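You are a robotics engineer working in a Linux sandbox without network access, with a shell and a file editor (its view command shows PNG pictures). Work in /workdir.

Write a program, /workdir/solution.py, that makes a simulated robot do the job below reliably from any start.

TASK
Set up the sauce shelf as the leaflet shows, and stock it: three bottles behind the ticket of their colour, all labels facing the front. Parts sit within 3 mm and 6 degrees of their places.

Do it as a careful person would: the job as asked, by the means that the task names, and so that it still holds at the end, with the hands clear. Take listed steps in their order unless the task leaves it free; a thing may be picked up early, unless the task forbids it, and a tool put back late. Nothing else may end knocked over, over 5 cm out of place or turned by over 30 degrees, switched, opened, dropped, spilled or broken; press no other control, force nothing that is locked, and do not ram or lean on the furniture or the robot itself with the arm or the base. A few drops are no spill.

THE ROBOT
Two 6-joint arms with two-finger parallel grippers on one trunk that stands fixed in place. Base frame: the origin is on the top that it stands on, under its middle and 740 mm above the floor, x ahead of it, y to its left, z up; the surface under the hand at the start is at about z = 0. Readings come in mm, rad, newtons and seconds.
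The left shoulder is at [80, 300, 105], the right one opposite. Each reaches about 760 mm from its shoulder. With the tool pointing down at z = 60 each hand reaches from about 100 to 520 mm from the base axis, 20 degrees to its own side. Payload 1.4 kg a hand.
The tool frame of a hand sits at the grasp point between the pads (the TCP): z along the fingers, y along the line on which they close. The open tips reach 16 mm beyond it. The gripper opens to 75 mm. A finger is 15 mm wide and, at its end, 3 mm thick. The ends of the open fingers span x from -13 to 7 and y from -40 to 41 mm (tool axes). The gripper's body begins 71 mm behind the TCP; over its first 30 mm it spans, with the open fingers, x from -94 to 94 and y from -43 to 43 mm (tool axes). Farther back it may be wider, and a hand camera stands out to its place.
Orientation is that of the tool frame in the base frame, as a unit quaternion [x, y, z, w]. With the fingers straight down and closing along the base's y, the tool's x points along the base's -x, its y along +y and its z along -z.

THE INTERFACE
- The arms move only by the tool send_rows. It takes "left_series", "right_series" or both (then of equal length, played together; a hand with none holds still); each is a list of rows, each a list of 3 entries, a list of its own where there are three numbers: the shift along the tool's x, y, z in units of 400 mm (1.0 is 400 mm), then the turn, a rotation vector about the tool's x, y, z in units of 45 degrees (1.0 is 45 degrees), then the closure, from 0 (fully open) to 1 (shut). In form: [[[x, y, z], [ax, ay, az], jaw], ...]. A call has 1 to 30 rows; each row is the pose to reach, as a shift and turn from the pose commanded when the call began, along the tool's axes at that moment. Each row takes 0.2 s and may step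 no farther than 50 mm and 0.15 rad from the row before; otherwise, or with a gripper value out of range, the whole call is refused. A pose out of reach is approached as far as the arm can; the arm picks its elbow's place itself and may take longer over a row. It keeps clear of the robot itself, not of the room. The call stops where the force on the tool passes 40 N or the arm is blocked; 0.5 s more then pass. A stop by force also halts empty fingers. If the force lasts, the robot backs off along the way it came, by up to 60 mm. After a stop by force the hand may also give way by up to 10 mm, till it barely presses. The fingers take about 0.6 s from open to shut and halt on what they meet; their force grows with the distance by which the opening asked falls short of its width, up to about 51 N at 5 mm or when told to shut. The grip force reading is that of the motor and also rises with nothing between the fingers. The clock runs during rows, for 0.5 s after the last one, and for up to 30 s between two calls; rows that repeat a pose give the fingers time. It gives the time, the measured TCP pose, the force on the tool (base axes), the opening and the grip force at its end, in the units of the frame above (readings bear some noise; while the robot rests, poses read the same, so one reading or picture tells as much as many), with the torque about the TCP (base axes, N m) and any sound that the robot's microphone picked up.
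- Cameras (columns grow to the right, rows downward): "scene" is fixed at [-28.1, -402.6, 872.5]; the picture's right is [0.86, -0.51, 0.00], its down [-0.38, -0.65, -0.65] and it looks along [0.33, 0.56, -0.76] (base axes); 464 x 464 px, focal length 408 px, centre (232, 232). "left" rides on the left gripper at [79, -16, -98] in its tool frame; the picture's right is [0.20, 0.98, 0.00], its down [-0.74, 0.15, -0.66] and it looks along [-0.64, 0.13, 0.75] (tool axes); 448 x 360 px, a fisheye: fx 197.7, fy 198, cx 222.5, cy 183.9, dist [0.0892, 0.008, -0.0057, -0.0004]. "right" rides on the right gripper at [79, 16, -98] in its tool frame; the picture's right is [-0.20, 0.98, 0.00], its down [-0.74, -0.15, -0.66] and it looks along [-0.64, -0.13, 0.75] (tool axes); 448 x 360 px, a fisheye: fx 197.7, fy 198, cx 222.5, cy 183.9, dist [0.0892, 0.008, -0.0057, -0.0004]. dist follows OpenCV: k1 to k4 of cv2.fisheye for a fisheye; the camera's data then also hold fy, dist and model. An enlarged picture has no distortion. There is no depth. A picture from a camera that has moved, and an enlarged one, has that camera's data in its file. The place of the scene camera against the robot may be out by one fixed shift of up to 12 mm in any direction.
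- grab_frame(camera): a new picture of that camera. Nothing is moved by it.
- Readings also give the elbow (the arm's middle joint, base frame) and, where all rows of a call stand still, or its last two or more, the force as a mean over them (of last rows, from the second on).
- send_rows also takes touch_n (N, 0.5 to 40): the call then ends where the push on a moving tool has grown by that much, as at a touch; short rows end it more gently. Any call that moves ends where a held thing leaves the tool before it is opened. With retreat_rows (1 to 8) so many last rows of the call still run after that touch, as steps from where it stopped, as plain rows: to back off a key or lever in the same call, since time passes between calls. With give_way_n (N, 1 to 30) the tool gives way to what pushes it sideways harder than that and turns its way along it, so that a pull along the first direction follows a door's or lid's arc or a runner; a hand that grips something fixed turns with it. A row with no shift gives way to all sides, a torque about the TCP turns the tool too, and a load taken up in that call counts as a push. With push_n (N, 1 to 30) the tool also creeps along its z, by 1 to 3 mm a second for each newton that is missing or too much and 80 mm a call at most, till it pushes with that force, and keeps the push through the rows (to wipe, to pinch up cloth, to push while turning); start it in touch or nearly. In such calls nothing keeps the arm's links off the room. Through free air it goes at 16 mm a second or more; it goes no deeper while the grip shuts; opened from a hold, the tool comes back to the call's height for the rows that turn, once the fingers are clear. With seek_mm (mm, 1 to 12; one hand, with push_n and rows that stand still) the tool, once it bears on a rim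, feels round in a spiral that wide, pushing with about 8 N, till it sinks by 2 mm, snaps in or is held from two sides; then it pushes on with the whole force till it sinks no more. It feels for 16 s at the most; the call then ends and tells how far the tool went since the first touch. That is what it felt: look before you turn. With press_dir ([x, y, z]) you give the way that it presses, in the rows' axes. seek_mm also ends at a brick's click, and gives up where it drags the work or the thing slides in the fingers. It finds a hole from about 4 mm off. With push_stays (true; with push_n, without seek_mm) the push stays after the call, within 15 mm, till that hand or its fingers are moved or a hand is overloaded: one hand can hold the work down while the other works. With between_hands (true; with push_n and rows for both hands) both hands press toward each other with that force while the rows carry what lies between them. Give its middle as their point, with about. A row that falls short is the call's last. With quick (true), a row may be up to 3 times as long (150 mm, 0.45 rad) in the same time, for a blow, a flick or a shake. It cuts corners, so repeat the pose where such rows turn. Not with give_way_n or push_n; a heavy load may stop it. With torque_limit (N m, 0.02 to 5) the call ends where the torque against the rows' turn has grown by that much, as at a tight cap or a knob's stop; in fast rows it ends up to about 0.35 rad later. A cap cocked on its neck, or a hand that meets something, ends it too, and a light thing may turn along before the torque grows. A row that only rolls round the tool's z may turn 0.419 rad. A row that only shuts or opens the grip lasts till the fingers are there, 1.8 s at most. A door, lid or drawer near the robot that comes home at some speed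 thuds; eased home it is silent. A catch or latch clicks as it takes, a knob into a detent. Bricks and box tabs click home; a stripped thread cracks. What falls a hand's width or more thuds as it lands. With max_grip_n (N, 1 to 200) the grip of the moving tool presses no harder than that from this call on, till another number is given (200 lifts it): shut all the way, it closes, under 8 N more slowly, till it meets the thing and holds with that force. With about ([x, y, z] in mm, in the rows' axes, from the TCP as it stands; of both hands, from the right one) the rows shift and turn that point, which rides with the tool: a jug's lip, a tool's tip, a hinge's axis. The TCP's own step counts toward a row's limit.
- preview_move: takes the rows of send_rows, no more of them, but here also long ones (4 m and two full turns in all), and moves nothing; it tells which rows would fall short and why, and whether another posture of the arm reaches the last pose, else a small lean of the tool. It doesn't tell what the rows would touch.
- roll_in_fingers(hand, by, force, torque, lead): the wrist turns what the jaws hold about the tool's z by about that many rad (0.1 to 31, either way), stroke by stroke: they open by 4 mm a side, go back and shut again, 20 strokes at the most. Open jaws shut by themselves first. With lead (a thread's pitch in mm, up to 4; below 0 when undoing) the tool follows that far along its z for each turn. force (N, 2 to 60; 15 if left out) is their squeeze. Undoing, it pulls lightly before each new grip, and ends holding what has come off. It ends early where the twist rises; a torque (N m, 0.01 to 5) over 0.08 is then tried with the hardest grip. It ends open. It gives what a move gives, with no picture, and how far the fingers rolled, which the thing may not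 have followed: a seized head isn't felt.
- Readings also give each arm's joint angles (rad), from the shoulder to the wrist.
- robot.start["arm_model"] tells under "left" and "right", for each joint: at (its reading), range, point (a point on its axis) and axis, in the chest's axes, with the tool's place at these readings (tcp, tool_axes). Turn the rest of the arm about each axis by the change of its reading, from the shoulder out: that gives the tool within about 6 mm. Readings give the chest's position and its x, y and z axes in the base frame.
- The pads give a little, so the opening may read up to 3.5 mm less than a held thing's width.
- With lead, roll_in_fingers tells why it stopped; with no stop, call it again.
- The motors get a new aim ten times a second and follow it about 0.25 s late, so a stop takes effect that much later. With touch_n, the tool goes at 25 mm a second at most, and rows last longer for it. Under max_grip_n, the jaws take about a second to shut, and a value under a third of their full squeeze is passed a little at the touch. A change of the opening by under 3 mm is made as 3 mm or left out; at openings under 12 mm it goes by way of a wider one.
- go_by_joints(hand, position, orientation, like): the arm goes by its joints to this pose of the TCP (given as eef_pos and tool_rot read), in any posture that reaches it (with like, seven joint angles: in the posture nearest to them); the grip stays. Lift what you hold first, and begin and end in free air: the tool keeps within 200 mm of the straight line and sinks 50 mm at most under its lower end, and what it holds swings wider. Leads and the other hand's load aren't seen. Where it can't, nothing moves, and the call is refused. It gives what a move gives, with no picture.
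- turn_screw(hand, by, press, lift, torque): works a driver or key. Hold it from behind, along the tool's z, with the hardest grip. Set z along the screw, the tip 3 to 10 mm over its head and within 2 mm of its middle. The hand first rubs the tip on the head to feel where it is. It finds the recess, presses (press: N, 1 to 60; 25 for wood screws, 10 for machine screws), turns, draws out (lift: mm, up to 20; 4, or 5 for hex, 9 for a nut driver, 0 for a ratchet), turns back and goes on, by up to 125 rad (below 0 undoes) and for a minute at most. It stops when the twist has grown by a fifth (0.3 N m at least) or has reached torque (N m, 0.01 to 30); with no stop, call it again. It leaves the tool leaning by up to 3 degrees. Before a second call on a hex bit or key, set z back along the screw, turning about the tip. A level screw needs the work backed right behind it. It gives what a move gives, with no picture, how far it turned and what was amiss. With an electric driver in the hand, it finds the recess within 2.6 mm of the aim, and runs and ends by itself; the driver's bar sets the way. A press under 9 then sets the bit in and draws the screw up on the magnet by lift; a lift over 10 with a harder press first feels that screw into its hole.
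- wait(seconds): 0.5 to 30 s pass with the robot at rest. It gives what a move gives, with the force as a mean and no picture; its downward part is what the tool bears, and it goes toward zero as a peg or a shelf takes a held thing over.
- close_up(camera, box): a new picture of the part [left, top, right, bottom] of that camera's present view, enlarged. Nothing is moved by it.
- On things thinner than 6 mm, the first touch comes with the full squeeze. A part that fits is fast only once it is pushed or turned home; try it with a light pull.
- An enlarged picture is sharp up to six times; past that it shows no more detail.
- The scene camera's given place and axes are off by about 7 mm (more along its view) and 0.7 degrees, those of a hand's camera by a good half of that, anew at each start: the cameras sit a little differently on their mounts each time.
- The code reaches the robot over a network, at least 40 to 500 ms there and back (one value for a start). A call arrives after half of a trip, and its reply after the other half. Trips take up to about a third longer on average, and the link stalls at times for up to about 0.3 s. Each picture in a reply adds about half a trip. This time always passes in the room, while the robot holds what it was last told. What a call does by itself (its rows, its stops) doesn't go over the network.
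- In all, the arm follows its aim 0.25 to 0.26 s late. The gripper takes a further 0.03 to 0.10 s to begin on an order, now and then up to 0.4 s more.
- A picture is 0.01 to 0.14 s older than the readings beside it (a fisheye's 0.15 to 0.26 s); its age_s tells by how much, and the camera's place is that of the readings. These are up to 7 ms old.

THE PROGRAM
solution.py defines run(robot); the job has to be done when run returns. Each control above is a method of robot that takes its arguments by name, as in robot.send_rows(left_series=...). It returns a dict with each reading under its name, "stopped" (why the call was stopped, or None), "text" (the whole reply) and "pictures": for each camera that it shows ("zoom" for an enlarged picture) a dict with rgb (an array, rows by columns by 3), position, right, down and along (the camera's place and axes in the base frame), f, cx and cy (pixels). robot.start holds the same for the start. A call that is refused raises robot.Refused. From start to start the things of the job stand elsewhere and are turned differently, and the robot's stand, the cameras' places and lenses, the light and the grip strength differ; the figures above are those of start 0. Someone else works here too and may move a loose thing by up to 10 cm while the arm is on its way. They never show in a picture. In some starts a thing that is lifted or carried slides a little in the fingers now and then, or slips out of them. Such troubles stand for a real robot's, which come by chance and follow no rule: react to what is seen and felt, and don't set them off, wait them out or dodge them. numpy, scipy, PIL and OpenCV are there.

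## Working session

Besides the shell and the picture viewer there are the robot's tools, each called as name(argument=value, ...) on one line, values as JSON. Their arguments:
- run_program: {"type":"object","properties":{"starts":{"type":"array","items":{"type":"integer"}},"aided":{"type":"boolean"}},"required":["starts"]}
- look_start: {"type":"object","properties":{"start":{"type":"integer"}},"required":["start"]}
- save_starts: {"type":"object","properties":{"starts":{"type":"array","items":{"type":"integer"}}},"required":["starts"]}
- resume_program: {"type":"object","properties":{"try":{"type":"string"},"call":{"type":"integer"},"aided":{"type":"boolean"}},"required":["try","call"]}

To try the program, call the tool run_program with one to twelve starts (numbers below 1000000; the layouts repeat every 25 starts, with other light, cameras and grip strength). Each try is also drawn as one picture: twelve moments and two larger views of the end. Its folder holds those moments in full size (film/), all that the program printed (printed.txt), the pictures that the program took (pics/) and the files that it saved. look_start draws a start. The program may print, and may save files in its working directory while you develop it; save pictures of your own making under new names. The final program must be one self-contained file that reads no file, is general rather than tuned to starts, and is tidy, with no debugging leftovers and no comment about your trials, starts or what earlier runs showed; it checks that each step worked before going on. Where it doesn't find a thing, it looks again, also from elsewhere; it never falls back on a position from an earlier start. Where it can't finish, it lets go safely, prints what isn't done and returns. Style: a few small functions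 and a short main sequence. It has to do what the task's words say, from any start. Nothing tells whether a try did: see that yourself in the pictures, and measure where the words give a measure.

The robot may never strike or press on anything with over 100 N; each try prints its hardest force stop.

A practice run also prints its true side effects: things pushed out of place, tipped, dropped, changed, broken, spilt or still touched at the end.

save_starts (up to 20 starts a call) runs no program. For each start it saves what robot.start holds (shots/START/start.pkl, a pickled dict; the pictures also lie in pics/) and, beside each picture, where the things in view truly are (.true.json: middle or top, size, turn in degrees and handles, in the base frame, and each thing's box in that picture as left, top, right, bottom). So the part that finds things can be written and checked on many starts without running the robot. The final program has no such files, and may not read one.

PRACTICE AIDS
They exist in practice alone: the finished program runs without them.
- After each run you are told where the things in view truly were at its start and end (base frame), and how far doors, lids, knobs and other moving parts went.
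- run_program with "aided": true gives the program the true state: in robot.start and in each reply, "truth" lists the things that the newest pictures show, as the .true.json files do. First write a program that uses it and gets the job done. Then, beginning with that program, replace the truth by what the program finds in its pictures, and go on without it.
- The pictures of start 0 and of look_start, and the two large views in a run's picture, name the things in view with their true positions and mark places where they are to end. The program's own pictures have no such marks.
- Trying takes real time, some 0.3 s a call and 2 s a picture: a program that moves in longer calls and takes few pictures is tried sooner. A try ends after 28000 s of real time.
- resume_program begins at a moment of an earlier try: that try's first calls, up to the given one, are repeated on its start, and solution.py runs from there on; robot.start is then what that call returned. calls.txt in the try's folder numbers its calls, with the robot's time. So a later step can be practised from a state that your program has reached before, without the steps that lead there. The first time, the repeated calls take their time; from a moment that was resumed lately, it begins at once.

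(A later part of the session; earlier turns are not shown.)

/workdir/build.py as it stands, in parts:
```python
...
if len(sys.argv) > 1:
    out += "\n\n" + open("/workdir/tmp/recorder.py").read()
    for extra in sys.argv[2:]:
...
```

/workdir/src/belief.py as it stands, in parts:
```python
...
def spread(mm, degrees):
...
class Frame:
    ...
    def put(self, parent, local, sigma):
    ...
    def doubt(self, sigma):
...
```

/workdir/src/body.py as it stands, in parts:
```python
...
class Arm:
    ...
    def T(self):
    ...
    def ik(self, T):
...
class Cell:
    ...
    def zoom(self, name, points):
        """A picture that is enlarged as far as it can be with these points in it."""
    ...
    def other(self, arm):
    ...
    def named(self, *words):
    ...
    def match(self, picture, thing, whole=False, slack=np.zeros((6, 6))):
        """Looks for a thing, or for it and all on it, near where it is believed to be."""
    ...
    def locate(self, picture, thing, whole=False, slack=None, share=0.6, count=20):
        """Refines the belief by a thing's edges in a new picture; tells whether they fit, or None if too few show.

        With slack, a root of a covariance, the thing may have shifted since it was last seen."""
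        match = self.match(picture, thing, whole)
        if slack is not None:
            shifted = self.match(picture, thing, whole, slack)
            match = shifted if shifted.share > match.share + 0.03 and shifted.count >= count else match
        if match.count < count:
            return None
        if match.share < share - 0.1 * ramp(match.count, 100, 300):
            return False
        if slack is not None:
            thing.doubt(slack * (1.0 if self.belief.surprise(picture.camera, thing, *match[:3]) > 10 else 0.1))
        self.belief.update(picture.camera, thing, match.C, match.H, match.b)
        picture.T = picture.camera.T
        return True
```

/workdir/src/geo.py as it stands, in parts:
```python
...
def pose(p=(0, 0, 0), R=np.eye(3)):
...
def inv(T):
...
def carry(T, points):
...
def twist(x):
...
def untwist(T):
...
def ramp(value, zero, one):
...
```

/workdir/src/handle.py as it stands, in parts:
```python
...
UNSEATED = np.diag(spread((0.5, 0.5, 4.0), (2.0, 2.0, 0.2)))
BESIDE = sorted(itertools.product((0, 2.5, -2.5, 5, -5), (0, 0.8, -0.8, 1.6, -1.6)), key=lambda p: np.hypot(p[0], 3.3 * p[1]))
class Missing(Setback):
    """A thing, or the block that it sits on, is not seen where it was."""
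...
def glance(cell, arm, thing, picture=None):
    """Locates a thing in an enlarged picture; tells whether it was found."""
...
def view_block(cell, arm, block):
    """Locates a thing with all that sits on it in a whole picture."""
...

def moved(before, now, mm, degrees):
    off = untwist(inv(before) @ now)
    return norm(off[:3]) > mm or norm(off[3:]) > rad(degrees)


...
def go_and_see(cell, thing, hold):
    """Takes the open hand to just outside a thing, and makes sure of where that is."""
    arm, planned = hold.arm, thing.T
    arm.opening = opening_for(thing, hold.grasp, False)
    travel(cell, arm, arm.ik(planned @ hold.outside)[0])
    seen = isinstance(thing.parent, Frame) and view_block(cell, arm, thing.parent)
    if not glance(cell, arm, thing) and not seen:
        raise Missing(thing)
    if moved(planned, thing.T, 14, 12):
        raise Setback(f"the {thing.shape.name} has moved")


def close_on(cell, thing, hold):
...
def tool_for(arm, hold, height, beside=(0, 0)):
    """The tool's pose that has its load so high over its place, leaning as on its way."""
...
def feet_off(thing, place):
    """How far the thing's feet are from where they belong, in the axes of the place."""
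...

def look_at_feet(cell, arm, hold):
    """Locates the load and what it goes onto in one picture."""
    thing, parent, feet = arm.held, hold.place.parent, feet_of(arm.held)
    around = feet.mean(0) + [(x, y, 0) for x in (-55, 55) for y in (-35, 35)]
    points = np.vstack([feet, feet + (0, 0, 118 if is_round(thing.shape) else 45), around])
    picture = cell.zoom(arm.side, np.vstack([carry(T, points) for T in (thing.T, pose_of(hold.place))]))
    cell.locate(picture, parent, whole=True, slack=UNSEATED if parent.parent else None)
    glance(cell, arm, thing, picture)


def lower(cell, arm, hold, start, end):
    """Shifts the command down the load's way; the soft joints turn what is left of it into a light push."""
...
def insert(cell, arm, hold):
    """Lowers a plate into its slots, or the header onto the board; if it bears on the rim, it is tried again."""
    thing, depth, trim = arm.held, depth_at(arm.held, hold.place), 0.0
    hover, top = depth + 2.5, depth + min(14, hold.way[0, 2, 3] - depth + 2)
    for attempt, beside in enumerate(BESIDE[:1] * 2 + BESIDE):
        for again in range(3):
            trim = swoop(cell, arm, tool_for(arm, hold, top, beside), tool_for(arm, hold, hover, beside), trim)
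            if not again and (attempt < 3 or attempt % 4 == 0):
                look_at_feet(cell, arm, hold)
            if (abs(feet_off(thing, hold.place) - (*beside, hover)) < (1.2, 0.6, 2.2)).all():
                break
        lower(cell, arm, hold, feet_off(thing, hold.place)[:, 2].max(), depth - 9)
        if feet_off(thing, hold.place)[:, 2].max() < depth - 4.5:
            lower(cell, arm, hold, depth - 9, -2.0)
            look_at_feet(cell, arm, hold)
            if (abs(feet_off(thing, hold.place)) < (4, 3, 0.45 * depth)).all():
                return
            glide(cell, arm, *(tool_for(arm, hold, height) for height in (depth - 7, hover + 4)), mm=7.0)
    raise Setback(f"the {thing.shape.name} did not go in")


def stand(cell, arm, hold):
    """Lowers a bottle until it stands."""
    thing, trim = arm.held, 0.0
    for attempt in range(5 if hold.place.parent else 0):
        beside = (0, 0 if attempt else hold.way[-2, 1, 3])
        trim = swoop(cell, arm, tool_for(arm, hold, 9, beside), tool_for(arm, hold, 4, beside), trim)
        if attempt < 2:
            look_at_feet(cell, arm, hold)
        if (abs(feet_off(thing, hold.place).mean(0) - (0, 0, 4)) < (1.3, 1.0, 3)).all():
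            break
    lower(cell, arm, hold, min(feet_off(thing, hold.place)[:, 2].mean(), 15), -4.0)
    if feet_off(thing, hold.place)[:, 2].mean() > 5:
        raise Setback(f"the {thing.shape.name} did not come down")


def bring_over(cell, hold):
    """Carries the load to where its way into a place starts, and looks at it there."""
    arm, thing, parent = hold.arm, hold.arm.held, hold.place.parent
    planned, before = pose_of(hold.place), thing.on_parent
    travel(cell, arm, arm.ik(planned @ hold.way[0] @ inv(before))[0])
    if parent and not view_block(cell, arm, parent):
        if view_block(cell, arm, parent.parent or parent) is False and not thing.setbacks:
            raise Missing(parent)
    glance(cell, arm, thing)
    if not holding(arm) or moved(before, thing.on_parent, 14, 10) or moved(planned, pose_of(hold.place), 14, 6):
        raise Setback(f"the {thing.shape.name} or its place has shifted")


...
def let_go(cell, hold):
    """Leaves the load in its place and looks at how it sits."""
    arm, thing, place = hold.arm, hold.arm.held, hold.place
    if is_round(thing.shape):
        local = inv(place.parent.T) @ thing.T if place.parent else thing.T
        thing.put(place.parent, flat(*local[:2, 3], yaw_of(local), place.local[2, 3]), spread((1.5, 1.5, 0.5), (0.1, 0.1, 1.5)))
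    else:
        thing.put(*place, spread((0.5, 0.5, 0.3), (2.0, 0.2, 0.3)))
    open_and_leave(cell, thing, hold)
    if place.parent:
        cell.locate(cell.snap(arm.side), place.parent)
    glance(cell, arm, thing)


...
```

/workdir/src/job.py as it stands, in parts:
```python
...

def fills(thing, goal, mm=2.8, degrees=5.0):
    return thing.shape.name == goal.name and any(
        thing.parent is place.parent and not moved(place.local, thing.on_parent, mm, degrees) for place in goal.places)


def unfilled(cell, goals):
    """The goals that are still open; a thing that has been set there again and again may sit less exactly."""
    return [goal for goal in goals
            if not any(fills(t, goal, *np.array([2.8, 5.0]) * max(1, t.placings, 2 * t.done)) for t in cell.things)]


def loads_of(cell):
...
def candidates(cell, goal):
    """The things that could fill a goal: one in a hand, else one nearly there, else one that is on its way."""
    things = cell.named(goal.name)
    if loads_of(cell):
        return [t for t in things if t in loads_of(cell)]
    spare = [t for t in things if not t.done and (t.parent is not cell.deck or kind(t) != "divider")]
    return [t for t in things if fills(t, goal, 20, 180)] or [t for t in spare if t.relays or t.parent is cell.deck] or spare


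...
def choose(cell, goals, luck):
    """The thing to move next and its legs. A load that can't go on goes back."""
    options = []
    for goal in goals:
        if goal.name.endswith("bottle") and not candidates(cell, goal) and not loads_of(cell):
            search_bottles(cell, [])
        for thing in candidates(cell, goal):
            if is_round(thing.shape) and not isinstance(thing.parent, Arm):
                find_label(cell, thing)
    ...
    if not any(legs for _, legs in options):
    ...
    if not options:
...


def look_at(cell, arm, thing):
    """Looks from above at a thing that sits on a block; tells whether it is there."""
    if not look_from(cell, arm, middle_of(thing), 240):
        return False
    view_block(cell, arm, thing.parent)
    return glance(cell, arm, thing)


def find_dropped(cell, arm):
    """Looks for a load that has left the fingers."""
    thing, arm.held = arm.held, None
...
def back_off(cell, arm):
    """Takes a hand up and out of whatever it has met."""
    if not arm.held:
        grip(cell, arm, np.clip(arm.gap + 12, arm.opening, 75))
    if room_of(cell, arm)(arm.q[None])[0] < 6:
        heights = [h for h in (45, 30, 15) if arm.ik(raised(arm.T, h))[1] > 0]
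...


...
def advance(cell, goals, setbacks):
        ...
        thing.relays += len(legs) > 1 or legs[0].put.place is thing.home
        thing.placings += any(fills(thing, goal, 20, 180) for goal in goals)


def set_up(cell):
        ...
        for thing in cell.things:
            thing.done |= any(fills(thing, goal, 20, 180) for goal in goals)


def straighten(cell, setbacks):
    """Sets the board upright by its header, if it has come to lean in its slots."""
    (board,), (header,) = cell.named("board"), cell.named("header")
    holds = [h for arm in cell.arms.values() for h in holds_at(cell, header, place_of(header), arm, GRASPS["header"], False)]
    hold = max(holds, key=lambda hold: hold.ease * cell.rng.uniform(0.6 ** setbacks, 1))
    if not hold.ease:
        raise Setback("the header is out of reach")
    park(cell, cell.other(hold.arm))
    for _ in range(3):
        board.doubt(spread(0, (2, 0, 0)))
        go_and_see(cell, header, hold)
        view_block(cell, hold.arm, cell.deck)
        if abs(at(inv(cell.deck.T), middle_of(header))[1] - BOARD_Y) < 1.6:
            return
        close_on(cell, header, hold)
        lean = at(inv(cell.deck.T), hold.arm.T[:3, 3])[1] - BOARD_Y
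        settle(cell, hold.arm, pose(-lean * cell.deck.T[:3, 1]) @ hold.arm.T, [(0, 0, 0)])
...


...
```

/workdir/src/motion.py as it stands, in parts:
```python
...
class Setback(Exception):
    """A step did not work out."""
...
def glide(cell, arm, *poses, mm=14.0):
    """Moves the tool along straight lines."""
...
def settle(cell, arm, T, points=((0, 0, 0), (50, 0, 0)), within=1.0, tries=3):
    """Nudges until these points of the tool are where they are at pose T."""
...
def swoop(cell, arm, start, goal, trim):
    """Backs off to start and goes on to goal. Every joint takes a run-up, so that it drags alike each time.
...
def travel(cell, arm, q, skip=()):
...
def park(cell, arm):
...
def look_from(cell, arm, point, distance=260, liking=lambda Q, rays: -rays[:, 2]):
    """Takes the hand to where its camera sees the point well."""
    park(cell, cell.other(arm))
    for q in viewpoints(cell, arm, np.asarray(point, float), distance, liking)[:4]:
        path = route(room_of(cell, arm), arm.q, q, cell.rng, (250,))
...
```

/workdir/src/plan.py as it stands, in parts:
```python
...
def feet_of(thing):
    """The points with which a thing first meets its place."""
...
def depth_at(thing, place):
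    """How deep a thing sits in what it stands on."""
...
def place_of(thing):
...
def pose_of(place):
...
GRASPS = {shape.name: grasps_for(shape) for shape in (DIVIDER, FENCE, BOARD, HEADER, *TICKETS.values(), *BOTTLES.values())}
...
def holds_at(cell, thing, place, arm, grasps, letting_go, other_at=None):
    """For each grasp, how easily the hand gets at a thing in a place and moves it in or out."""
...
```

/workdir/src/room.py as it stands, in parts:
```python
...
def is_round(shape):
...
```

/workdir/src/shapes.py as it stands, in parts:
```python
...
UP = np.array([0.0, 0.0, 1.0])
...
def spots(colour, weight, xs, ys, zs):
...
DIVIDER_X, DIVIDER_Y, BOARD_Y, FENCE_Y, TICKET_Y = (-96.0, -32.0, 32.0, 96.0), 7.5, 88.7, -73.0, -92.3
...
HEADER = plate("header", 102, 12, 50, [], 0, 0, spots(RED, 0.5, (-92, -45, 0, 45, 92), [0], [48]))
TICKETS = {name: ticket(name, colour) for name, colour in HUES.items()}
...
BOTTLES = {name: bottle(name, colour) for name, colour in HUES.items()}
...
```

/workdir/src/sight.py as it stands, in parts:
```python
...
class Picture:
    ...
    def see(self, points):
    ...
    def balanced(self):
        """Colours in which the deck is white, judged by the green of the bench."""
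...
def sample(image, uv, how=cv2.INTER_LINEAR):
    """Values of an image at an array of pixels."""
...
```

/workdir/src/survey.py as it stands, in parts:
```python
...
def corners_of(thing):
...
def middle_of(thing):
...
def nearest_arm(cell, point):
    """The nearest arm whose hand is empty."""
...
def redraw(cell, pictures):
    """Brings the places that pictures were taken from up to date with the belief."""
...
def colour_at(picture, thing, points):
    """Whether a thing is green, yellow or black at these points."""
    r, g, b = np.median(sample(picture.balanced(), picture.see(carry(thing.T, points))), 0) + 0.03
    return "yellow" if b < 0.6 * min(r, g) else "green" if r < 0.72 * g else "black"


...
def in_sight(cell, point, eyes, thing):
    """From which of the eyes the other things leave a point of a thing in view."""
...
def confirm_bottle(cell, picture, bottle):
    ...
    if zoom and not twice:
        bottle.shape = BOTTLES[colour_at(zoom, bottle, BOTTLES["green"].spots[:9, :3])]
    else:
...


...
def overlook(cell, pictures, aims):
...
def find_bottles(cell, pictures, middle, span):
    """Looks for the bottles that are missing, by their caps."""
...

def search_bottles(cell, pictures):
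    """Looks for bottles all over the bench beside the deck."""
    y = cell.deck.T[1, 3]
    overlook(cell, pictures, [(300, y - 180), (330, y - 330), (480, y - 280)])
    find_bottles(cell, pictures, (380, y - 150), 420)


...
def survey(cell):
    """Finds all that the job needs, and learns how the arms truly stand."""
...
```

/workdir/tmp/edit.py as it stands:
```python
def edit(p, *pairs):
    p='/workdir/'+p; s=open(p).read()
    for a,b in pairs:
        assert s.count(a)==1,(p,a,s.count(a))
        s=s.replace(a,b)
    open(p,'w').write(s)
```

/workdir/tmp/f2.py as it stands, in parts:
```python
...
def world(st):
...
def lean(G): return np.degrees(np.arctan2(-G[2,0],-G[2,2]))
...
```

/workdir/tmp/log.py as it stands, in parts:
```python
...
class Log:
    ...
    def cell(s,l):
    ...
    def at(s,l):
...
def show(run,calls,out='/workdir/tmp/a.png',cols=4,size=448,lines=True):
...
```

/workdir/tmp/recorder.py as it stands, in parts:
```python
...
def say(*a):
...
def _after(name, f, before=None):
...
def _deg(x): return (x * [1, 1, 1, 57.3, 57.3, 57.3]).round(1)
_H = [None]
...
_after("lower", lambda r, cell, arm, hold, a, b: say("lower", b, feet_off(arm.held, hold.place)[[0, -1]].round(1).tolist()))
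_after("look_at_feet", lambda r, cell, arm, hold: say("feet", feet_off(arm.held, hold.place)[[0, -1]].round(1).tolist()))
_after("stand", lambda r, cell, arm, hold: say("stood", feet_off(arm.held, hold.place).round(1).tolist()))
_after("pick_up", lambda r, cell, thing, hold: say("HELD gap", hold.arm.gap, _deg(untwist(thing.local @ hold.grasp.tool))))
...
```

```bash
cd /workdir && cp -r src old/src_ctx10a && cat > tmp/e1.py <<'EOF'
import sys; sys.path.insert(0,'tmp')
from edit import edit
edit('src/motion.py',
('''    park(cell, cell.other(arm))
    for q in viewpoints''','''    if not cell.other(arm).held:
        park(cell, cell.other(arm))
    for q in viewpoints'''))
edit('src/body.py',
('''tells whether they fit, or None if too few show.''','''tells whether they fit, or None if too few show to say.'''),
('''        if match.count < count:
            return None
        if match.share < share - 0.1 * ramp(match.count, 100, 300):
            return False
''','''        if match.count < count or match.share < share - 0.1 * ramp(match.count, 100, 300):
            return False if match.count > 2.5 * count else None
'''))
edit('src/survey.py',
('''    r, g, b = np.median(sample(picture.balanced(), picture.see(carry(thing.T, points))), 0) + 0.03
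    return "yellow" if b < 0.6 * min(r, g)''','''    r, g, b = np.median(sample(picture.balanced(), picture.see(carry(thing.T, points))), 0) + 0.03
    return "yellow" if b < 0.72 * min(r, g)'''),
('''BOTTLES[colour_at(zoom, bottle, BOTTLES["green"].spots[:9, :3])]''','''BOTTLES[colour_at(zoom, bottle, np.outer(np.arange(94, 112, 2), UP))]'''),
('''    search_bottles(cell, pictures)
    redraw(cell, pictures)
    map''','''    for _ in range(3):
        search_bottles(cell, pictures)
    redraw(cell, pictures)
    map'''),
('''    """Looks for bottles all over the bench beside the deck."""
    y = cell.deck.T[1, 3]
    overlook(cell, pictures, [(300, y - 180), (330, y - 330), (480, y - 280)])
    find_bottles(cell, pictures, (380, y - 150), 420)
''','''    """Looks all over the bench beside the deck, if any bottles are missing."""
    if len(cell.named("bottle")) < 3 * len(BOTTLES):
        y = cell.deck.T[1, 3]
        overlook(cell, pictures, [(300, y - 180), (330, y - 330), (480, y - 280)])
        find_bottles(cell, pictures, (380, y - 150), 420)
'''))
edit('src/handle.py',
('''def moved(before, now, mm, degrees):''','''def look_at(cell, arm, thing):
    """Looks at a thing from above; tells whether it is there."""
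    if not look_from(cell, arm, middle_of(thing), 240):
        return False
    if thing.parent:
        view_block(cell, arm, thing.parent)
    return glance(cell, arm, thing)


def moved(before, now, mm, degrees):'''),
('''    seen = isinstance(thing.parent, Frame) and view_block(cell, arm, thing.parent)
    if not glance(cell, arm, thing) and not seen:
        raise Missing(thing)
    if moved(planned, thing.T, 14, 12):''','''    sure = isinstance(thing.parent, Arm) or thing.parent and view_block(cell, arm, thing.parent)
    if not glance(cell, arm, thing) and not sure:
        if not look_at(cell, arm, thing):
            raise Missing(thing)
        travel(cell, arm, arm.ik(planned @ hold.outside)[0])
    if moved(planned, thing.T, 14, 12):'''),
('''def look_at_feet(cell, arm, hold):
    """Locates the load and what it goes onto in one picture."""
    thing, parent, feet = arm.held, hold.place.parent, feet_of(arm.held)
    around = feet.mean(0) + [(x, y, 0) for x in (-55, 55) for y in (-35, 35)]
    points = np.vstack([feet, feet + (0, 0, 118 if is_round(thing.shape) else 45), around])
    picture = cell.zoom(arm.side, np.vstack([carry(T, points) for T in (thing.T, pose_of(hold.place))]))
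    cell.locate(picture, parent, whole=True, slack=UNSEATED if parent.parent else None)
    glance(cell, arm, thing, picture)
''','''def look_at_feet(cell, hold, *eyes):
    """Locates the load and what it goes onto in one picture from each of these arms."""
    thing, parent, feet = hold.arm.held, hold.place.parent, feet_of(hold.arm.held)
    around = feet.mean(0) + [(x, y, z) for x in (-55, 55) for y in (-35, 35) for z in (0, -15)]
    points = np.vstack([feet, feet + (0, 0, 118 if is_round(thing.shape) else 45), around])
    for arm in eyes:
        picture = cell.zoom(arm.side, np.vstack([carry(T, points) for T in (thing.T, pose_of(hold.place))]))
        cell.locate(picture, parent, whole=True, slack=UNSEATED if parent.parent else None, count=12)
        glance(cell, arm, thing, picture)


def watch(cell, arm, hold):
    """Takes the free arm to where its camera sees the face of the other's load; tells whether it got there."""
    thing, parent = hold.arm.held, hold.place.parent
    point, across = at(thing.T, 3 * UP), thing.T[:3, 1]

    def liking(Q, rays):
        return 3 * abs(rays @ across) + 2 * in_sight(cell, point, point - 200 * rays, thing)

    return look_from(cell, arm, point, 220, liking) and view_block(cell, arm, parent.parent or parent)
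'''),
('''    thing, depth, trim = arm.held, depth_at(arm.held, hold.place), 0.0
    hover, top = depth + 2.5, depth + min(14, hold.way[0, 2, 3] - depth + 2)
    for attempt, beside in enumerate(BESIDE[:1] * 2 + BESIDE):
        for again in range(3):
            trim = swoop(cell, arm, tool_for(arm, hold, top, beside), tool_for(arm, hold, hover, beside), trim)
            if not again and (attempt < 3 or attempt % 4 == 0):
                look_at_feet(cell, arm, hold)
''','''    thing, depth, trim, eyes = arm.held, depth_at(arm.held, hold.place), 0.0, [arm]
    hover, top = depth + 2.5, depth + min(14, hold.way[0, 2, 3] - depth + 2)
    clear = [step for step in hold.way if at(step, feet_of(thing).mean(0))[2] > feet_of(thing)[0, 2] + depth]
    glide(cell, arm, *pose_of(hold.place) @ np.array(clear) @ inv(thing.on_parent), mm=10.0)
    for attempt, beside in enumerate(BESIDE[:1] * 4 + BESIDE):
        if attempt == 2 * (thing.shape is not HEADER) and watch(cell, cell.other(arm), hold):
            eyes.append(cell.other(arm))
            look_at_feet(cell, hold, *eyes)
        for again in range(3):
            trim = swoop(cell, arm, tool_for(arm, hold, top, beside), tool_for(arm, hold, hover, beside), trim)
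            if not again and (attempt < 5 or attempt % 4 == 0):
                look_at_feet(cell, hold, *eyes)
'''),
('''            look_at_feet(cell, arm, hold)
            if (abs(feet_off(thing, hold.place)) < (4, 3, 0.45 * depth)).all():
                return
''','''            look_at_feet(cell, hold, *eyes)
            if (abs(feet_off(thing, hold.place)) < (4, 3, 0.45 * depth)).all():
                return park(cell, cell.other(arm))
'''),
('''def stand(cell, arm, hold):
    """Lowers a bottle until it stands."""
    thing, trim = arm.held, 0.0
    for attempt in range(5 if hold.place.parent else 0):
        beside = (0, 0 if attempt else hold.way[-2, 1, 3])
        trim = swoop(cell, arm, tool_for(arm, hold, 9, beside), tool_for(arm, hold, 4, beside), trim)
        if attempt < 2:
            look_at_feet(cell, arm, hold)
        if (abs(feet_off(thing, hold.place).mean(0) - (0, 0, 4)) < (1.3, 1.0, 3)).all():
            break
    lower(cell, arm, hold, min(feet_off(thing, hold.place)[:, 2].mean(), 15), -4.0)
    if feet_off(thing, hold.place)[:, 2].mean() > 5:
''','''def enter_lane(cell, arm, hold):
    """Takes a bottle down past the rims of its lane; if it lands on one, it is raised and aimed farther back."""
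    thing = arm.held
    for back in (0, 1.5, 3):
        over, low = pose_of(hold.place) @ pose((0, back, 0)) @ hold.way[1:3] @ inv(thing.on_parent)
        glide(cell, arm, over, mm=10.0)
        settle(cell, arm, over, carry(thing.on_parent, feet_of(thing)), within=1.5)
        glide(cell, arm, over @ twist(0.6 * untwist(inv(over) @ low)), mm=8.0)
        if feet_off(thing, hold.place)[:, 2].mean() < 35.5:
            return glide(cell, arm, *pose_of(hold.place) @ hold.way[2:-1] @ inv(thing.on_parent), mm=10.0)
        look_at_feet(cell, hold, arm)
    raise Setback(f"the {thing.shape.name} did not get into its lane")


def aim(cell, arm, hold):
    """Brings a bottle in its lane to just over its place."""
    trim = 0.0
    for attempt in range(5):
        beside = (0, 0 if attempt else hold.way[-2, 1, 3])
        trim = swoop(cell, arm, tool_for(arm, hold, 9, beside), tool_for(arm, hold, 4, beside), trim)
        if attempt < 2:
            look_at_feet(cell, hold, arm)
        if (abs(feet_off(arm.held, hold.place).mean(0) - (0, 0, 4)) < (1.3, 1.0, 3)).all():
            return


def stand(cell, arm, hold):
    """Lowers a bottle until it stands."""
    thing = arm.held
    if hold.place.parent:
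        enter_lane(cell, arm, hold)
        aim(cell, arm, hold)
    else:
        glide(cell, arm, tool_for(arm, hold, 14), mm=10.0)
    lower(cell, arm, hold, min(feet_off(thing, hold.place)[:, 2].mean(), 15), -4.0 if hold.place.parent else -7.0)
    if feet_off(thing, hold.place)[:, 2].mean() > 9:
'''),
('''    arm, thing, place = hold.arm, hold.arm.held, hold.place
    bring_over(cell, hold)
    clear = [step for step in hold.way if at(step, feet_of(thing).mean(0))[2] > feet_of(thing)[0, 2] + depth_at(thing, place)]
    glide(cell, arm, *pose_of(place) @ np.array(clear) @ inv(thing.on_parent), mm=10.0)
    (stand if is_round(thing.shape) else insert)(cell, arm, hold)
''','''    bring_over(cell, hold)
    (stand if is_round(hold.arm.held.shape) else insert)(cell, hold.arm, hold)
'''))
edit('src/job.py',
('''def unfilled(cell, goals):
    """The goals that are still open; a thing that has been set there again and again may sit less exactly."""
    return [goal for goal in goals
            if not any(fills(t, goal, *np.array([2.8, 5.0]) * max(1, t.placings, 2 * t.done)) for t in cell.things)]
''','''def sits_well(thing, goal):
    """Whether a thing fills a goal; one that has been set there again and again may sit less exactly."""
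    leeway = max(1, thing.placings, 2 * thing.done)
    return fills(thing, goal, leeway * (4.5 if is_round(thing.shape) else 2.8), leeway * 5.0)


def unfilled(cell, goals):
    return [goal for goal in goals if not any(sits_well(thing, goal) for thing in cell.things)]
'''),
('def fills(thing, goal, mm=2.8, degrees=5.0):','def fills(thing, goal, mm=20.0, degrees=180.0):'),
('[t for t in things if fills(t, goal, 20, 180)]','[t for t in things if fills(t, goal)]'),
('thing.done |= any(fills(thing, goal, 20, 180) for','thing.done |= any(fills(thing, goal) for'),
('''    for goal in goals:
        if goal.name.endswith("bottle") and not candidates(cell, goal) and not loads_of(cell):
            search_bottles(cell, [])
''','''    if not loads_of(cell):
        search_bottles(cell, [])
    for goal in goals:
'''),
('''def look_at(cell, arm, thing):
    """Looks from above at a thing that sits on a block; tells whether it is there."""
    if not look_from(cell, arm, middle_of(thing), 240):
        return False
    view_block(cell, arm, thing.parent)
    return glance(cell, arm, thing)


''',''),
('''            if not arm.held:
                park(cell, arm)
''','''            if not arm.held or isinstance(trouble, Missing):
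                park(cell, arm)
'''),
('''        thing.placings += any(fills(thing, goal, 20, 180) for goal in goals)
''','''        if any(fills(thing, goal) for goal in goals):
            thing.placings += 1
            if not any(sits_well(thing, goal) for goal in goals):
                look_at(cell, legs[0].put.arm, thing)
'''),
('''def straighten(cell, setbacks):
    """Sets the board upright by its header, if it has come to lean in its slots."""
    (board,), (header,) = cell.named("board"), cell.named("header")
    holds = [h for arm in cell.arms.values() for h in holds_at(cell, header, place_of(header), arm, GRASPS["header"], False)]
    hold = max(holds, key=lambda hold: hold.ease * cell.rng.uniform(0.6 ** setbacks, 1))
    if not hold.ease:
        raise Setback("the header is out of reach")
    park(cell, cell.other(hold.arm))
    for _ in range(3):
        board.doubt(spread(0, (2, 0, 0)))
        go_and_see(cell, header, hold)
        view_block(cell, hold.arm, cell.deck)
        if abs(at(inv(cell.deck.T), middle_of(header))[1] - BOARD_Y) < 1.6:
            return
        close_on(cell, header, hold)
''','''def leans(cell, board, header):
    """Looks at the board from the side; tells whether it leans in its slots."""
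    point, side = at(cell.deck.T, (0, BOARD_Y, 120)), cell.deck.T[:3, 0]
    arm = nearest_arm(cell, point)
    if look_from(cell, arm, point, 300, lambda Q, rays: 2 * abs(rays @ side) - 3 * abs(rays @ cell.deck.T[:3, 1])):
        view_block(cell, arm, cell.deck)
        picture = cell.zoom(arm.side, np.vstack([corners_of(cell.deck), corners_of(header)]))
        if cell.locate(picture, cell.deck):
            board.doubt(spread(0, (2, 0, 0)))
            cell.locate(picture, board, whole=True)
    return abs(at(inv(cell.deck.T), middle_of(header))[1] - BOARD_Y) > 1.8


def straighten(cell, setbacks):
    """Sets the board upright by its header, if it has come to lean."""
    (board,), (header,) = cell.named("board"), cell.named("header")
    for _ in range(3):
        if not leans(cell, board, header):
            return
        holds = [h for arm in cell.arms.values() for h in holds_at(cell, header, place_of(header), arm, GRASPS["header"], False)]
        hold = max(holds, key=lambda hold: hold.ease * cell.rng.uniform(0.6 ** setbacks, 1))
        if not hold.ease:
            raise Setback("the header is out of reach")
        park(cell, cell.other(hold.arm))
        go_and_see(cell, header, hold)
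        close_on(cell, header, hold)
'''))
edit('tmp/recorder.py',
('''_after("look_at_feet", lambda r, cell, arm, hold: say("feet", feet_off(arm.held, hold.place)[[0, -1]].round(1).tolist()))''',
 '''_after("look_at_feet", lambda r, cell, hold, *eyes: say("feet", len(eyes), feet_off(hold.arm.held, hold.place)[[0, -1]].round(1).tolist()))
_after("settle", lambda r, cell, arm, T, *a, **k: arm.held and say("settled", _deg(untwist(inv(T @ arm.held.on_parent) @ arm.held.T))))
_after("leans", lambda r, cell, board, header: say("LEANS", r, at(inv(cell.deck.T), middle_of(header)).round(1)))'''),
('''_after("stand", lambda r, cell, arm, hold: say("stood", feet_off(arm.held, hold.place).round(1).tolist()))''',
 '''_after("stand", lambda r, cell, arm, hold: say("stood", feet_off(arm.held, hold.place).round(1).tolist()), lambda cell, arm, hold: _H.__setitem__(0, hold))'''))
EOF
python tmp/e1.py && sed -i 's/colour_at(p,b,BOTTLES\[.green.\].spots\[:9,:3\])/colour_at(p,b,np.outer(np.arange(94,112,2),UP))/; s/top=np.median(sample(p.balanced(),p.see(carry(b.T,BOTTLES\[.green.\].spots\[:9,:3\]))),0)/top=np.median(sample(p.balanced(),p.see(carry(b.T,np.outer(np.arange(94,112,2),UP)))),0)/' tmp/w4.py && python tmp/w4.py $(ls runs | grep "^02[34]") | awk 'NR%8<5'; cat tmp/f2.py
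```

```text
mild 46 {'green': 46, 'yellow': 0, 'black': 0}
   024_start3 91 [0.39 0.69 0.48] [0.09 0.25 0.11] 43 green
   024_start17 79 [0.27 0.65 0.4 ] [0.08 0.26 0.12] 57 green
   023_start2 81 [0.16 0.4  0.2 ] [0.15 0.39 0.2 ] 36 green
   023_start14 96 [0.2  0.55 0.3 ] [0.12 0.41 0.18] 45 green
medium 46 {'green': 0, 'yellow': 46, 'black': 0}
   023_start14 99 [0.87 0.89 0.42] [0.72 0.61 0.07] 47 yellow
   024_start3 87 [0.74 0.66 0.21] [0.46 0.38 0.06] 40 yellow
   024_start17 81 [0.78 0.8  0.24] [0.42 0.35 0.05] 42 yellow
   024_start17 80 [0.54 0.42 0.08] [0.53 0.43 0.07] 33 yellow
hot? 42 {'green': 0, 'yellow': 0, 'black': 42}
   023_start5 86 [0.09 0.08 0.05] [0.09 0.09 0.06] 32 black
   024_start17 86 [0.08 0.1  0.09] [0.08 0.09 0.08] 37 black
   024_start3 94 [0.08 0.07 0.06] [0.08 0.08 0.07] 33 black
   023_start5 82 [0.14 0.16 0.14] [0.14 0.15 0.14] 39 black
from log import *
def world(st):
    R=[r for r in glob.glob(f'/workdir/runs/01[67]_start{st}') if st not in (0,1) and not('016' in r and st in(7,14,22))]
    G=Log(sorted(R)[-1] if R else '017_start5'); c=G.end(); T=truth(st)
    black=[b.T for b in c.named('black bottle')] if R else []
    for b in c.named('bottle'): c.remove(b)
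    c.belief.x[:]=0 if not R else c.belief.x
    if not R:
        d,r=true_frames(st); c.deck.put(None,d,np.zeros(6)); c.rack.put(None,r,np.zeros(6))
        tk=[t for t in T if 'ticket' in t['name']]; c.holder.put(None,flat(*np.mean([t['centre'][:2] for t in tk],0),rad(tk[0]['yaw'])+np.pi),np.zeros(6))
        c.bounds['leaflet']=flat(max(530,d[0,3]+165),d[1,3]+40,-np.pi/2),c.bounds['leaflet'][1]; c.bounds['side wall']=fixed(box((-600,at(r,(0,110,0))[1]+165,0),(1400,1400,900)))
    for t in T:
        if 'bottle' in t['name']: c.add(BOTTLES['green' if 'mild' in t['name'] else 'yellow'],None,flat(*t['centre'][:2],rad(t['yaw'])),np.zeros(6))
    oy=np.median([b.T[1,3] for b in c.named('bottle')])+75
    for p in ([(b[0,3],b[1,3]) for b in black] if R else [(305,oy+7),(470,oy-80),(400,oy-165),(200,oy+120),(470,oy-170)]):
        if len(c.named('black bottle'))<3 and (R or not taken_by(c,35)(np.array([[*p,0.]]))[0]): c.add(BOTTLES['black'],None,flat(*p,rad(c.rng.uniform(-170,-10))),np.zeros(6))
    for t,n in zip(c.named('ticket'),('yellow','black','green')):
        if t.shape is ANY_TICKET: t.shape=TICKETS[n]; t.put(c.holder,t.local@flat(0,0,np.pi*(c.holder.T[0,1]<0)),SEATED)
        t.local[2,3]=HOLDER_TOP
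    for t in c.named('divider','fence','board'): t.local[2,3]=RACK_TOP
    wy=at(c.rack.T,(0,110,0))[1]+175; c.bounds['side wall']=fixed(box((-600,max(800,np.ceil(wy/100-0.1)*100)-10,0),(1400,1400,900)))
    c.bounds.pop('kit',None); c.bounds['unseen']=fixed(box((220,-900,0),(520,min(b.T[1,3] for b in c.named('bottle'))-60,110)))
    for a in c.arms.values(): a.read=PARKED[a.side]
    return c
def lean(G): return np.degrees(np.arctan2(-G[2,0],-G[2,2]))
def desc(legs,t):
    if not legs: return 'NONE'
    f=lambda m:f"{m.pick.arm.side[0].upper()}l{lean(m.pick.grasp.tool):.0f}"+('' if kind(t)=='bottle' else 'E' if m.pick.grasp.width>40 else f"x{m.pick.grasp.tool[0,3]:.0f}")+(f"z{m.pick.grasp.tool[2,3]:.0f}" if kind(t)=='board' else '')
    return f"{legs[0].pick.ease:.2f}"[1:]+'>'.join(map(f,legs))+f"{legs[-1].put.ease:.2f}"[1:]
def do(c,t,places,o):
    legs=plan(c,t,places); o.append(desc(legs,t))
    t.put(*(legs[-1].put.place if legs else places[0]),np.zeros(6)); return legs
def both(p,*xyz): return [Place(p,flat(xyz[0],xyz[1],xyz[2]+a,xyz[3])) for a in(0,np.pi)]
if __name__=='__main__':
  for st in map(int,sys.argv[2:]):
    c=world(st); t0=time.time(); o=[]; d=c.deck
    for t,x in zip(c.named('divider'),sorted(DIVIDER_X,key=lambda x:at(d.T,(x,0,0))[1])): do(c,t,both(d,x,DIVIDER_Y,np.pi/2,DECK_TOP),o)
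    o=[] if 'NONE' not in o else o
    b,=c.named('board'); o.append('B'); do(c,b,both(d,0,BOARD_Y,0,DECK_TOP),o); b.put(d,flat(0,BOARD_Y,0,DECK_TOP),np.zeros(6))
    o.append('H'); do(c,c.named('header')[0],[Place(b,flat(0,0,0,150-POCKET))],o)
    o.append('F'); do(c,c.named('fence')[0],both(d,0,FENCE_Y,0,DECK_TOP),o); o.append('T')
    todo=dict(LANES)
    while todo:
        P={n:plan(c,c.named(n+' ticket')[0],[Place(d,flat(x,TICKET_Y,0,DECK_TOP))]) for n,x in todo.items()}
        n=max(P,key=lambda n:worth(P[n]) if P[n] else 0); t=c.named(n+' ticket')[0]; o.append(n[0]+desc(P[n],t)); t.put(d,flat(todo.pop(n),TICKET_Y,0,DECK_TOP),np.zeros(6))
    if 'b' in sys.argv[1]:
      o.append('\n    ')
      for y in ROWS_Y:
        for n,x in LANES.items():
            B=[b for b in c.named(n+' bottle') if b.parent is None]
            if B: do(c,min(B,key=lambda b:norm(b.T[:2,3]-(250,50))),[Place(d,flat(x,y,0,DECK_TOP))],o)
        o.append('|')
    print(st,xyy(d.T).round(),' '.join(o),f'{time.time()-t0:.0f}s',flush=True)
```

```bash
cd /workdir && cat > tmp/e2.py <<'EOF'
import sys; sys.path.insert(0,'tmp')
from edit import edit
edit('src/survey.py',
('''picture.see(carry(thing.T, points))), 0) + 0.03
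    return "yellow" if b < 0.72 * min(r, g) else "green" if r < 0.72 * g else "black"''','''picture.see(carry(thing.T, points))), 0) + 0.07
    return "yellow" if b < 0.67 * min(r, g) else "green" if r < 0.76 * g else "black"'''))
edit('src/job.py',('''    if not loads_of(cell):
        search_bottles(cell, [])
''','''    if goals[0].name.endswith("bottle") and not loads_of(cell):
        search_bottles(cell, [])
'''))
EOF
python tmp/e2.py; cat > tmp/w7.py <<'EOF'
import sys; sys.path.insert(0,'/workdir/tmp')
from t3 import *
for run in sys.argv[1:]:
    G=Log(run)
    for l in G.snaps:
        if 'read_tickets' in l['by'] and 'inspect' in l['by']:
            c,p=G.at(l); ok=c.locate(p,c.holder,True); o=[]
            for t in c.named('ticket'):
                r,g,b=np.median(sample(p.balanced(),p.see(carry(t.T,TICKETS['green'].spots[:,:3]))),0)+.07; o.append((colour_at(p,t,TICKETS['green'].spots[:,:3])[0],round(float(b/min(r,g)),2),round(float(r/g),2)))
            print(run,ok,sorted(o))
EOF
python tmp/w7.py $(ls runs | grep "^02[34]") ; cd tmp; cat > w8.py <<'EOF'
from f2 import *
c=world(int(sys.argv[1]))
print(xyy(c.deck.T).round(), 'holder',xyy(c.holder.T).round(), 'leaflet',xyy(c.bounds['leaflet'][0]).round(), xyy(c.bounds['next leaflet'][0]).round())
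for b in c.named('bottle'):
    H=[h for a in c.arms.values() for h in holds_at(c,b,place_of(b),a,GRASPS[b.shape.name],False) if h.ease]
    print(b.shape.name,xyy(b.T).round(),len(H),max([h.ease for h in H],default=0))
EOF
python w8.py 11
```

```text
023_start0 True [('b', 0.93, 0.99), ('g', 1.27, 0.4), ('y', 0.16, 1.2)]
023_start1 True [('b', 0.94, 1.0), ('g', 1.36, 0.37), ('y', 0.2, 1.22)]
023_start14 True [('b', 0.96, 0.94), ('g', 1.28, 0.41), ('y', 0.25, 1.14)]
023_start15 True [('b', 1.01, 0.95), ('g', 1.45, 0.36), ('y', 0.18, 1.18)]
023_start2 True [('b', 0.95, 1.19), ('g', 1.22, 0.45), ('y', 0.22, 1.18)]
023_start5 True [('b', 0.99, 0.91), ('g', 1.35, 0.39), ('y', 0.23, 1.14)]
023_start7 True [('b', 0.96, 0.98), ('g', 1.25, 0.43), ('y', 0.19, 1.2)]
024_start16 True [('b', 1.0, 0.93), ('g', 1.31, 0.41), ('y', 0.21, 1.2)]
024_start17 True [('b', 0.96, 0.94), ('g', 1.29, 0.41), ('y', 0.2, 1.16)]
024_start21 True [('b', 1.02, 0.98), ('g', 1.33, 0.48), ('y', 0.3, 1.17)]
024_start24 True [('b', 0.97, 0.97), ('g', 1.3, 0.4), ('y', 0.15, 1.19)]
024_start3 True [('b', 0.99, 0.91), ('g', 1.25, 0.44), ('y', 0.28, 1.14)]
024_start4 True [('b', 1.0, 0.93), ('g', 1.39, 0.37), ('y', 0.21, 1.19)]
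024_start7 True [('b', 0.96, 0.99), ('g', 1.4, 0.42), ('y', 0.27, 1.17)]
024_start9 True [('b', 0.95, 0.98), ('b', 1.01, 0.91), ('y', 0.16, 1.19)]
024_start9 True [('b', 0.92, 1.01), ('g', 1.29, 0.39), ('y', 0.16, 1.2)]
[256.  90. -89.] holder [114. -74.  89.] leaflet [530. 130. -90.] [553. 213. -90.]
green bottle [ 255. -175.  -55.] 282 0.9833333333333333
green bottle [ 337.  -93. -140.] 289 0.9833333333333333
green bottle [ 435. -263. -108.] 144 0.9833333333333333
yellow bottle [ 250. -258. -118.] 227 0.9833333333333333
yellow bottle [ 337. -175.  -30.] 238 0.9833333333333333
yellow bottle [ 426.  -86. -161.] 189 0.9833333333333333
black bottle [ 470. -180.  -88.] 103 0.9833333333333333
```

```bash
cd /workdir; ls; wc -l src/*.py; cat build.py; ls tmp | head -100
```

```text
build.py
old
pics
runs
shots
solution.py
src
start0
tmp
    90 src/belief.py
   198 src/body.py
   158 src/geo.py
   284 src/handle.py
   240 src/job.py
    79 src/label.py
   171 src/motion.py
   256 src/plan.py
   142 src/room.py
   143 src/shapes.py
   264 src/sight.py
   277 src/survey.py
  2302 total
"""Concatenates src/*.py into solution.py.  python build.py [dev main_module]"""
import re, sys
ORDER = "geo shapes belief sight body label room motion survey plan handle job".split()
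import os
def text(name):
    s = open(f"/workdir/src/{name}.py").read()
    return re.sub(r"^from (%s) import \*\n+" % "|".join(ORDER), "", s, flags=re.M).rstrip() + "\n"
parts = [text(n) for n in ORDER if os.path.exists(f"/workdir/src/{n}.py")]
head = open("/workdir/src/head.txt").read() if os.path.exists("/workdir/src/head.txt") else ""
out = head + "\n\n".join(parts)
if len(sys.argv) > 1:
    out += "\n\n" + open("/workdir/tmp/recorder.py").read()
    for extra in sys.argv[2:]:
        out += "\n\n" + open(extra).read()
open("/workdir/solution.py", "w").write(out)
print(len(out.splitlines()), "lines")
_resume.py
a.png
all.txt
b.png
c1.py
c2.py
c3.py
c4.py
c5.py
cal.pkl
cal1.py
cal2.py
calls.py
caps.pkl
d1.py
d2.py
d3.py
deck0.py
dev.py
dim0.py
e1.py
e2.py
edit.py
f1.py
f10.py
f11.py
f12.py
f2.py
f3.py
f4.py
f5.py
f6.py
f7.py
f8.py
f9.py
final.py
fric.py
g1.py
h1.py
h2.py
h3.py
kin0.py
label.pkl
log.py
m0.txt
m1.py
m1.txt
m2.txt
m_all.txt
meas.pkl
mm.py
mock.py
mont.py
o1.txt
o2.txt
only.py
p1.py
p2.py
p3.py
p4.py
p5.py
p6.py
p7.py
p8.py
p9.py
plan0.py
q1.py
q2.py
r1.py
r2.py
recorder.py
resume.py
s1.py
s2.py
s3.py
s5.py
s6.py
s7.py
s8.py
say.sh
sheet.py
sheet0.png
sheet1.png
sheet2.png
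t1.py
t2.py
t3.py
t4.py
t5.py
tpl.pkl
u1.py
u2.py
u3.py
unw.pkl
v1.py
v2.py
v3.py
v4.py
v5.py
v6.py
```

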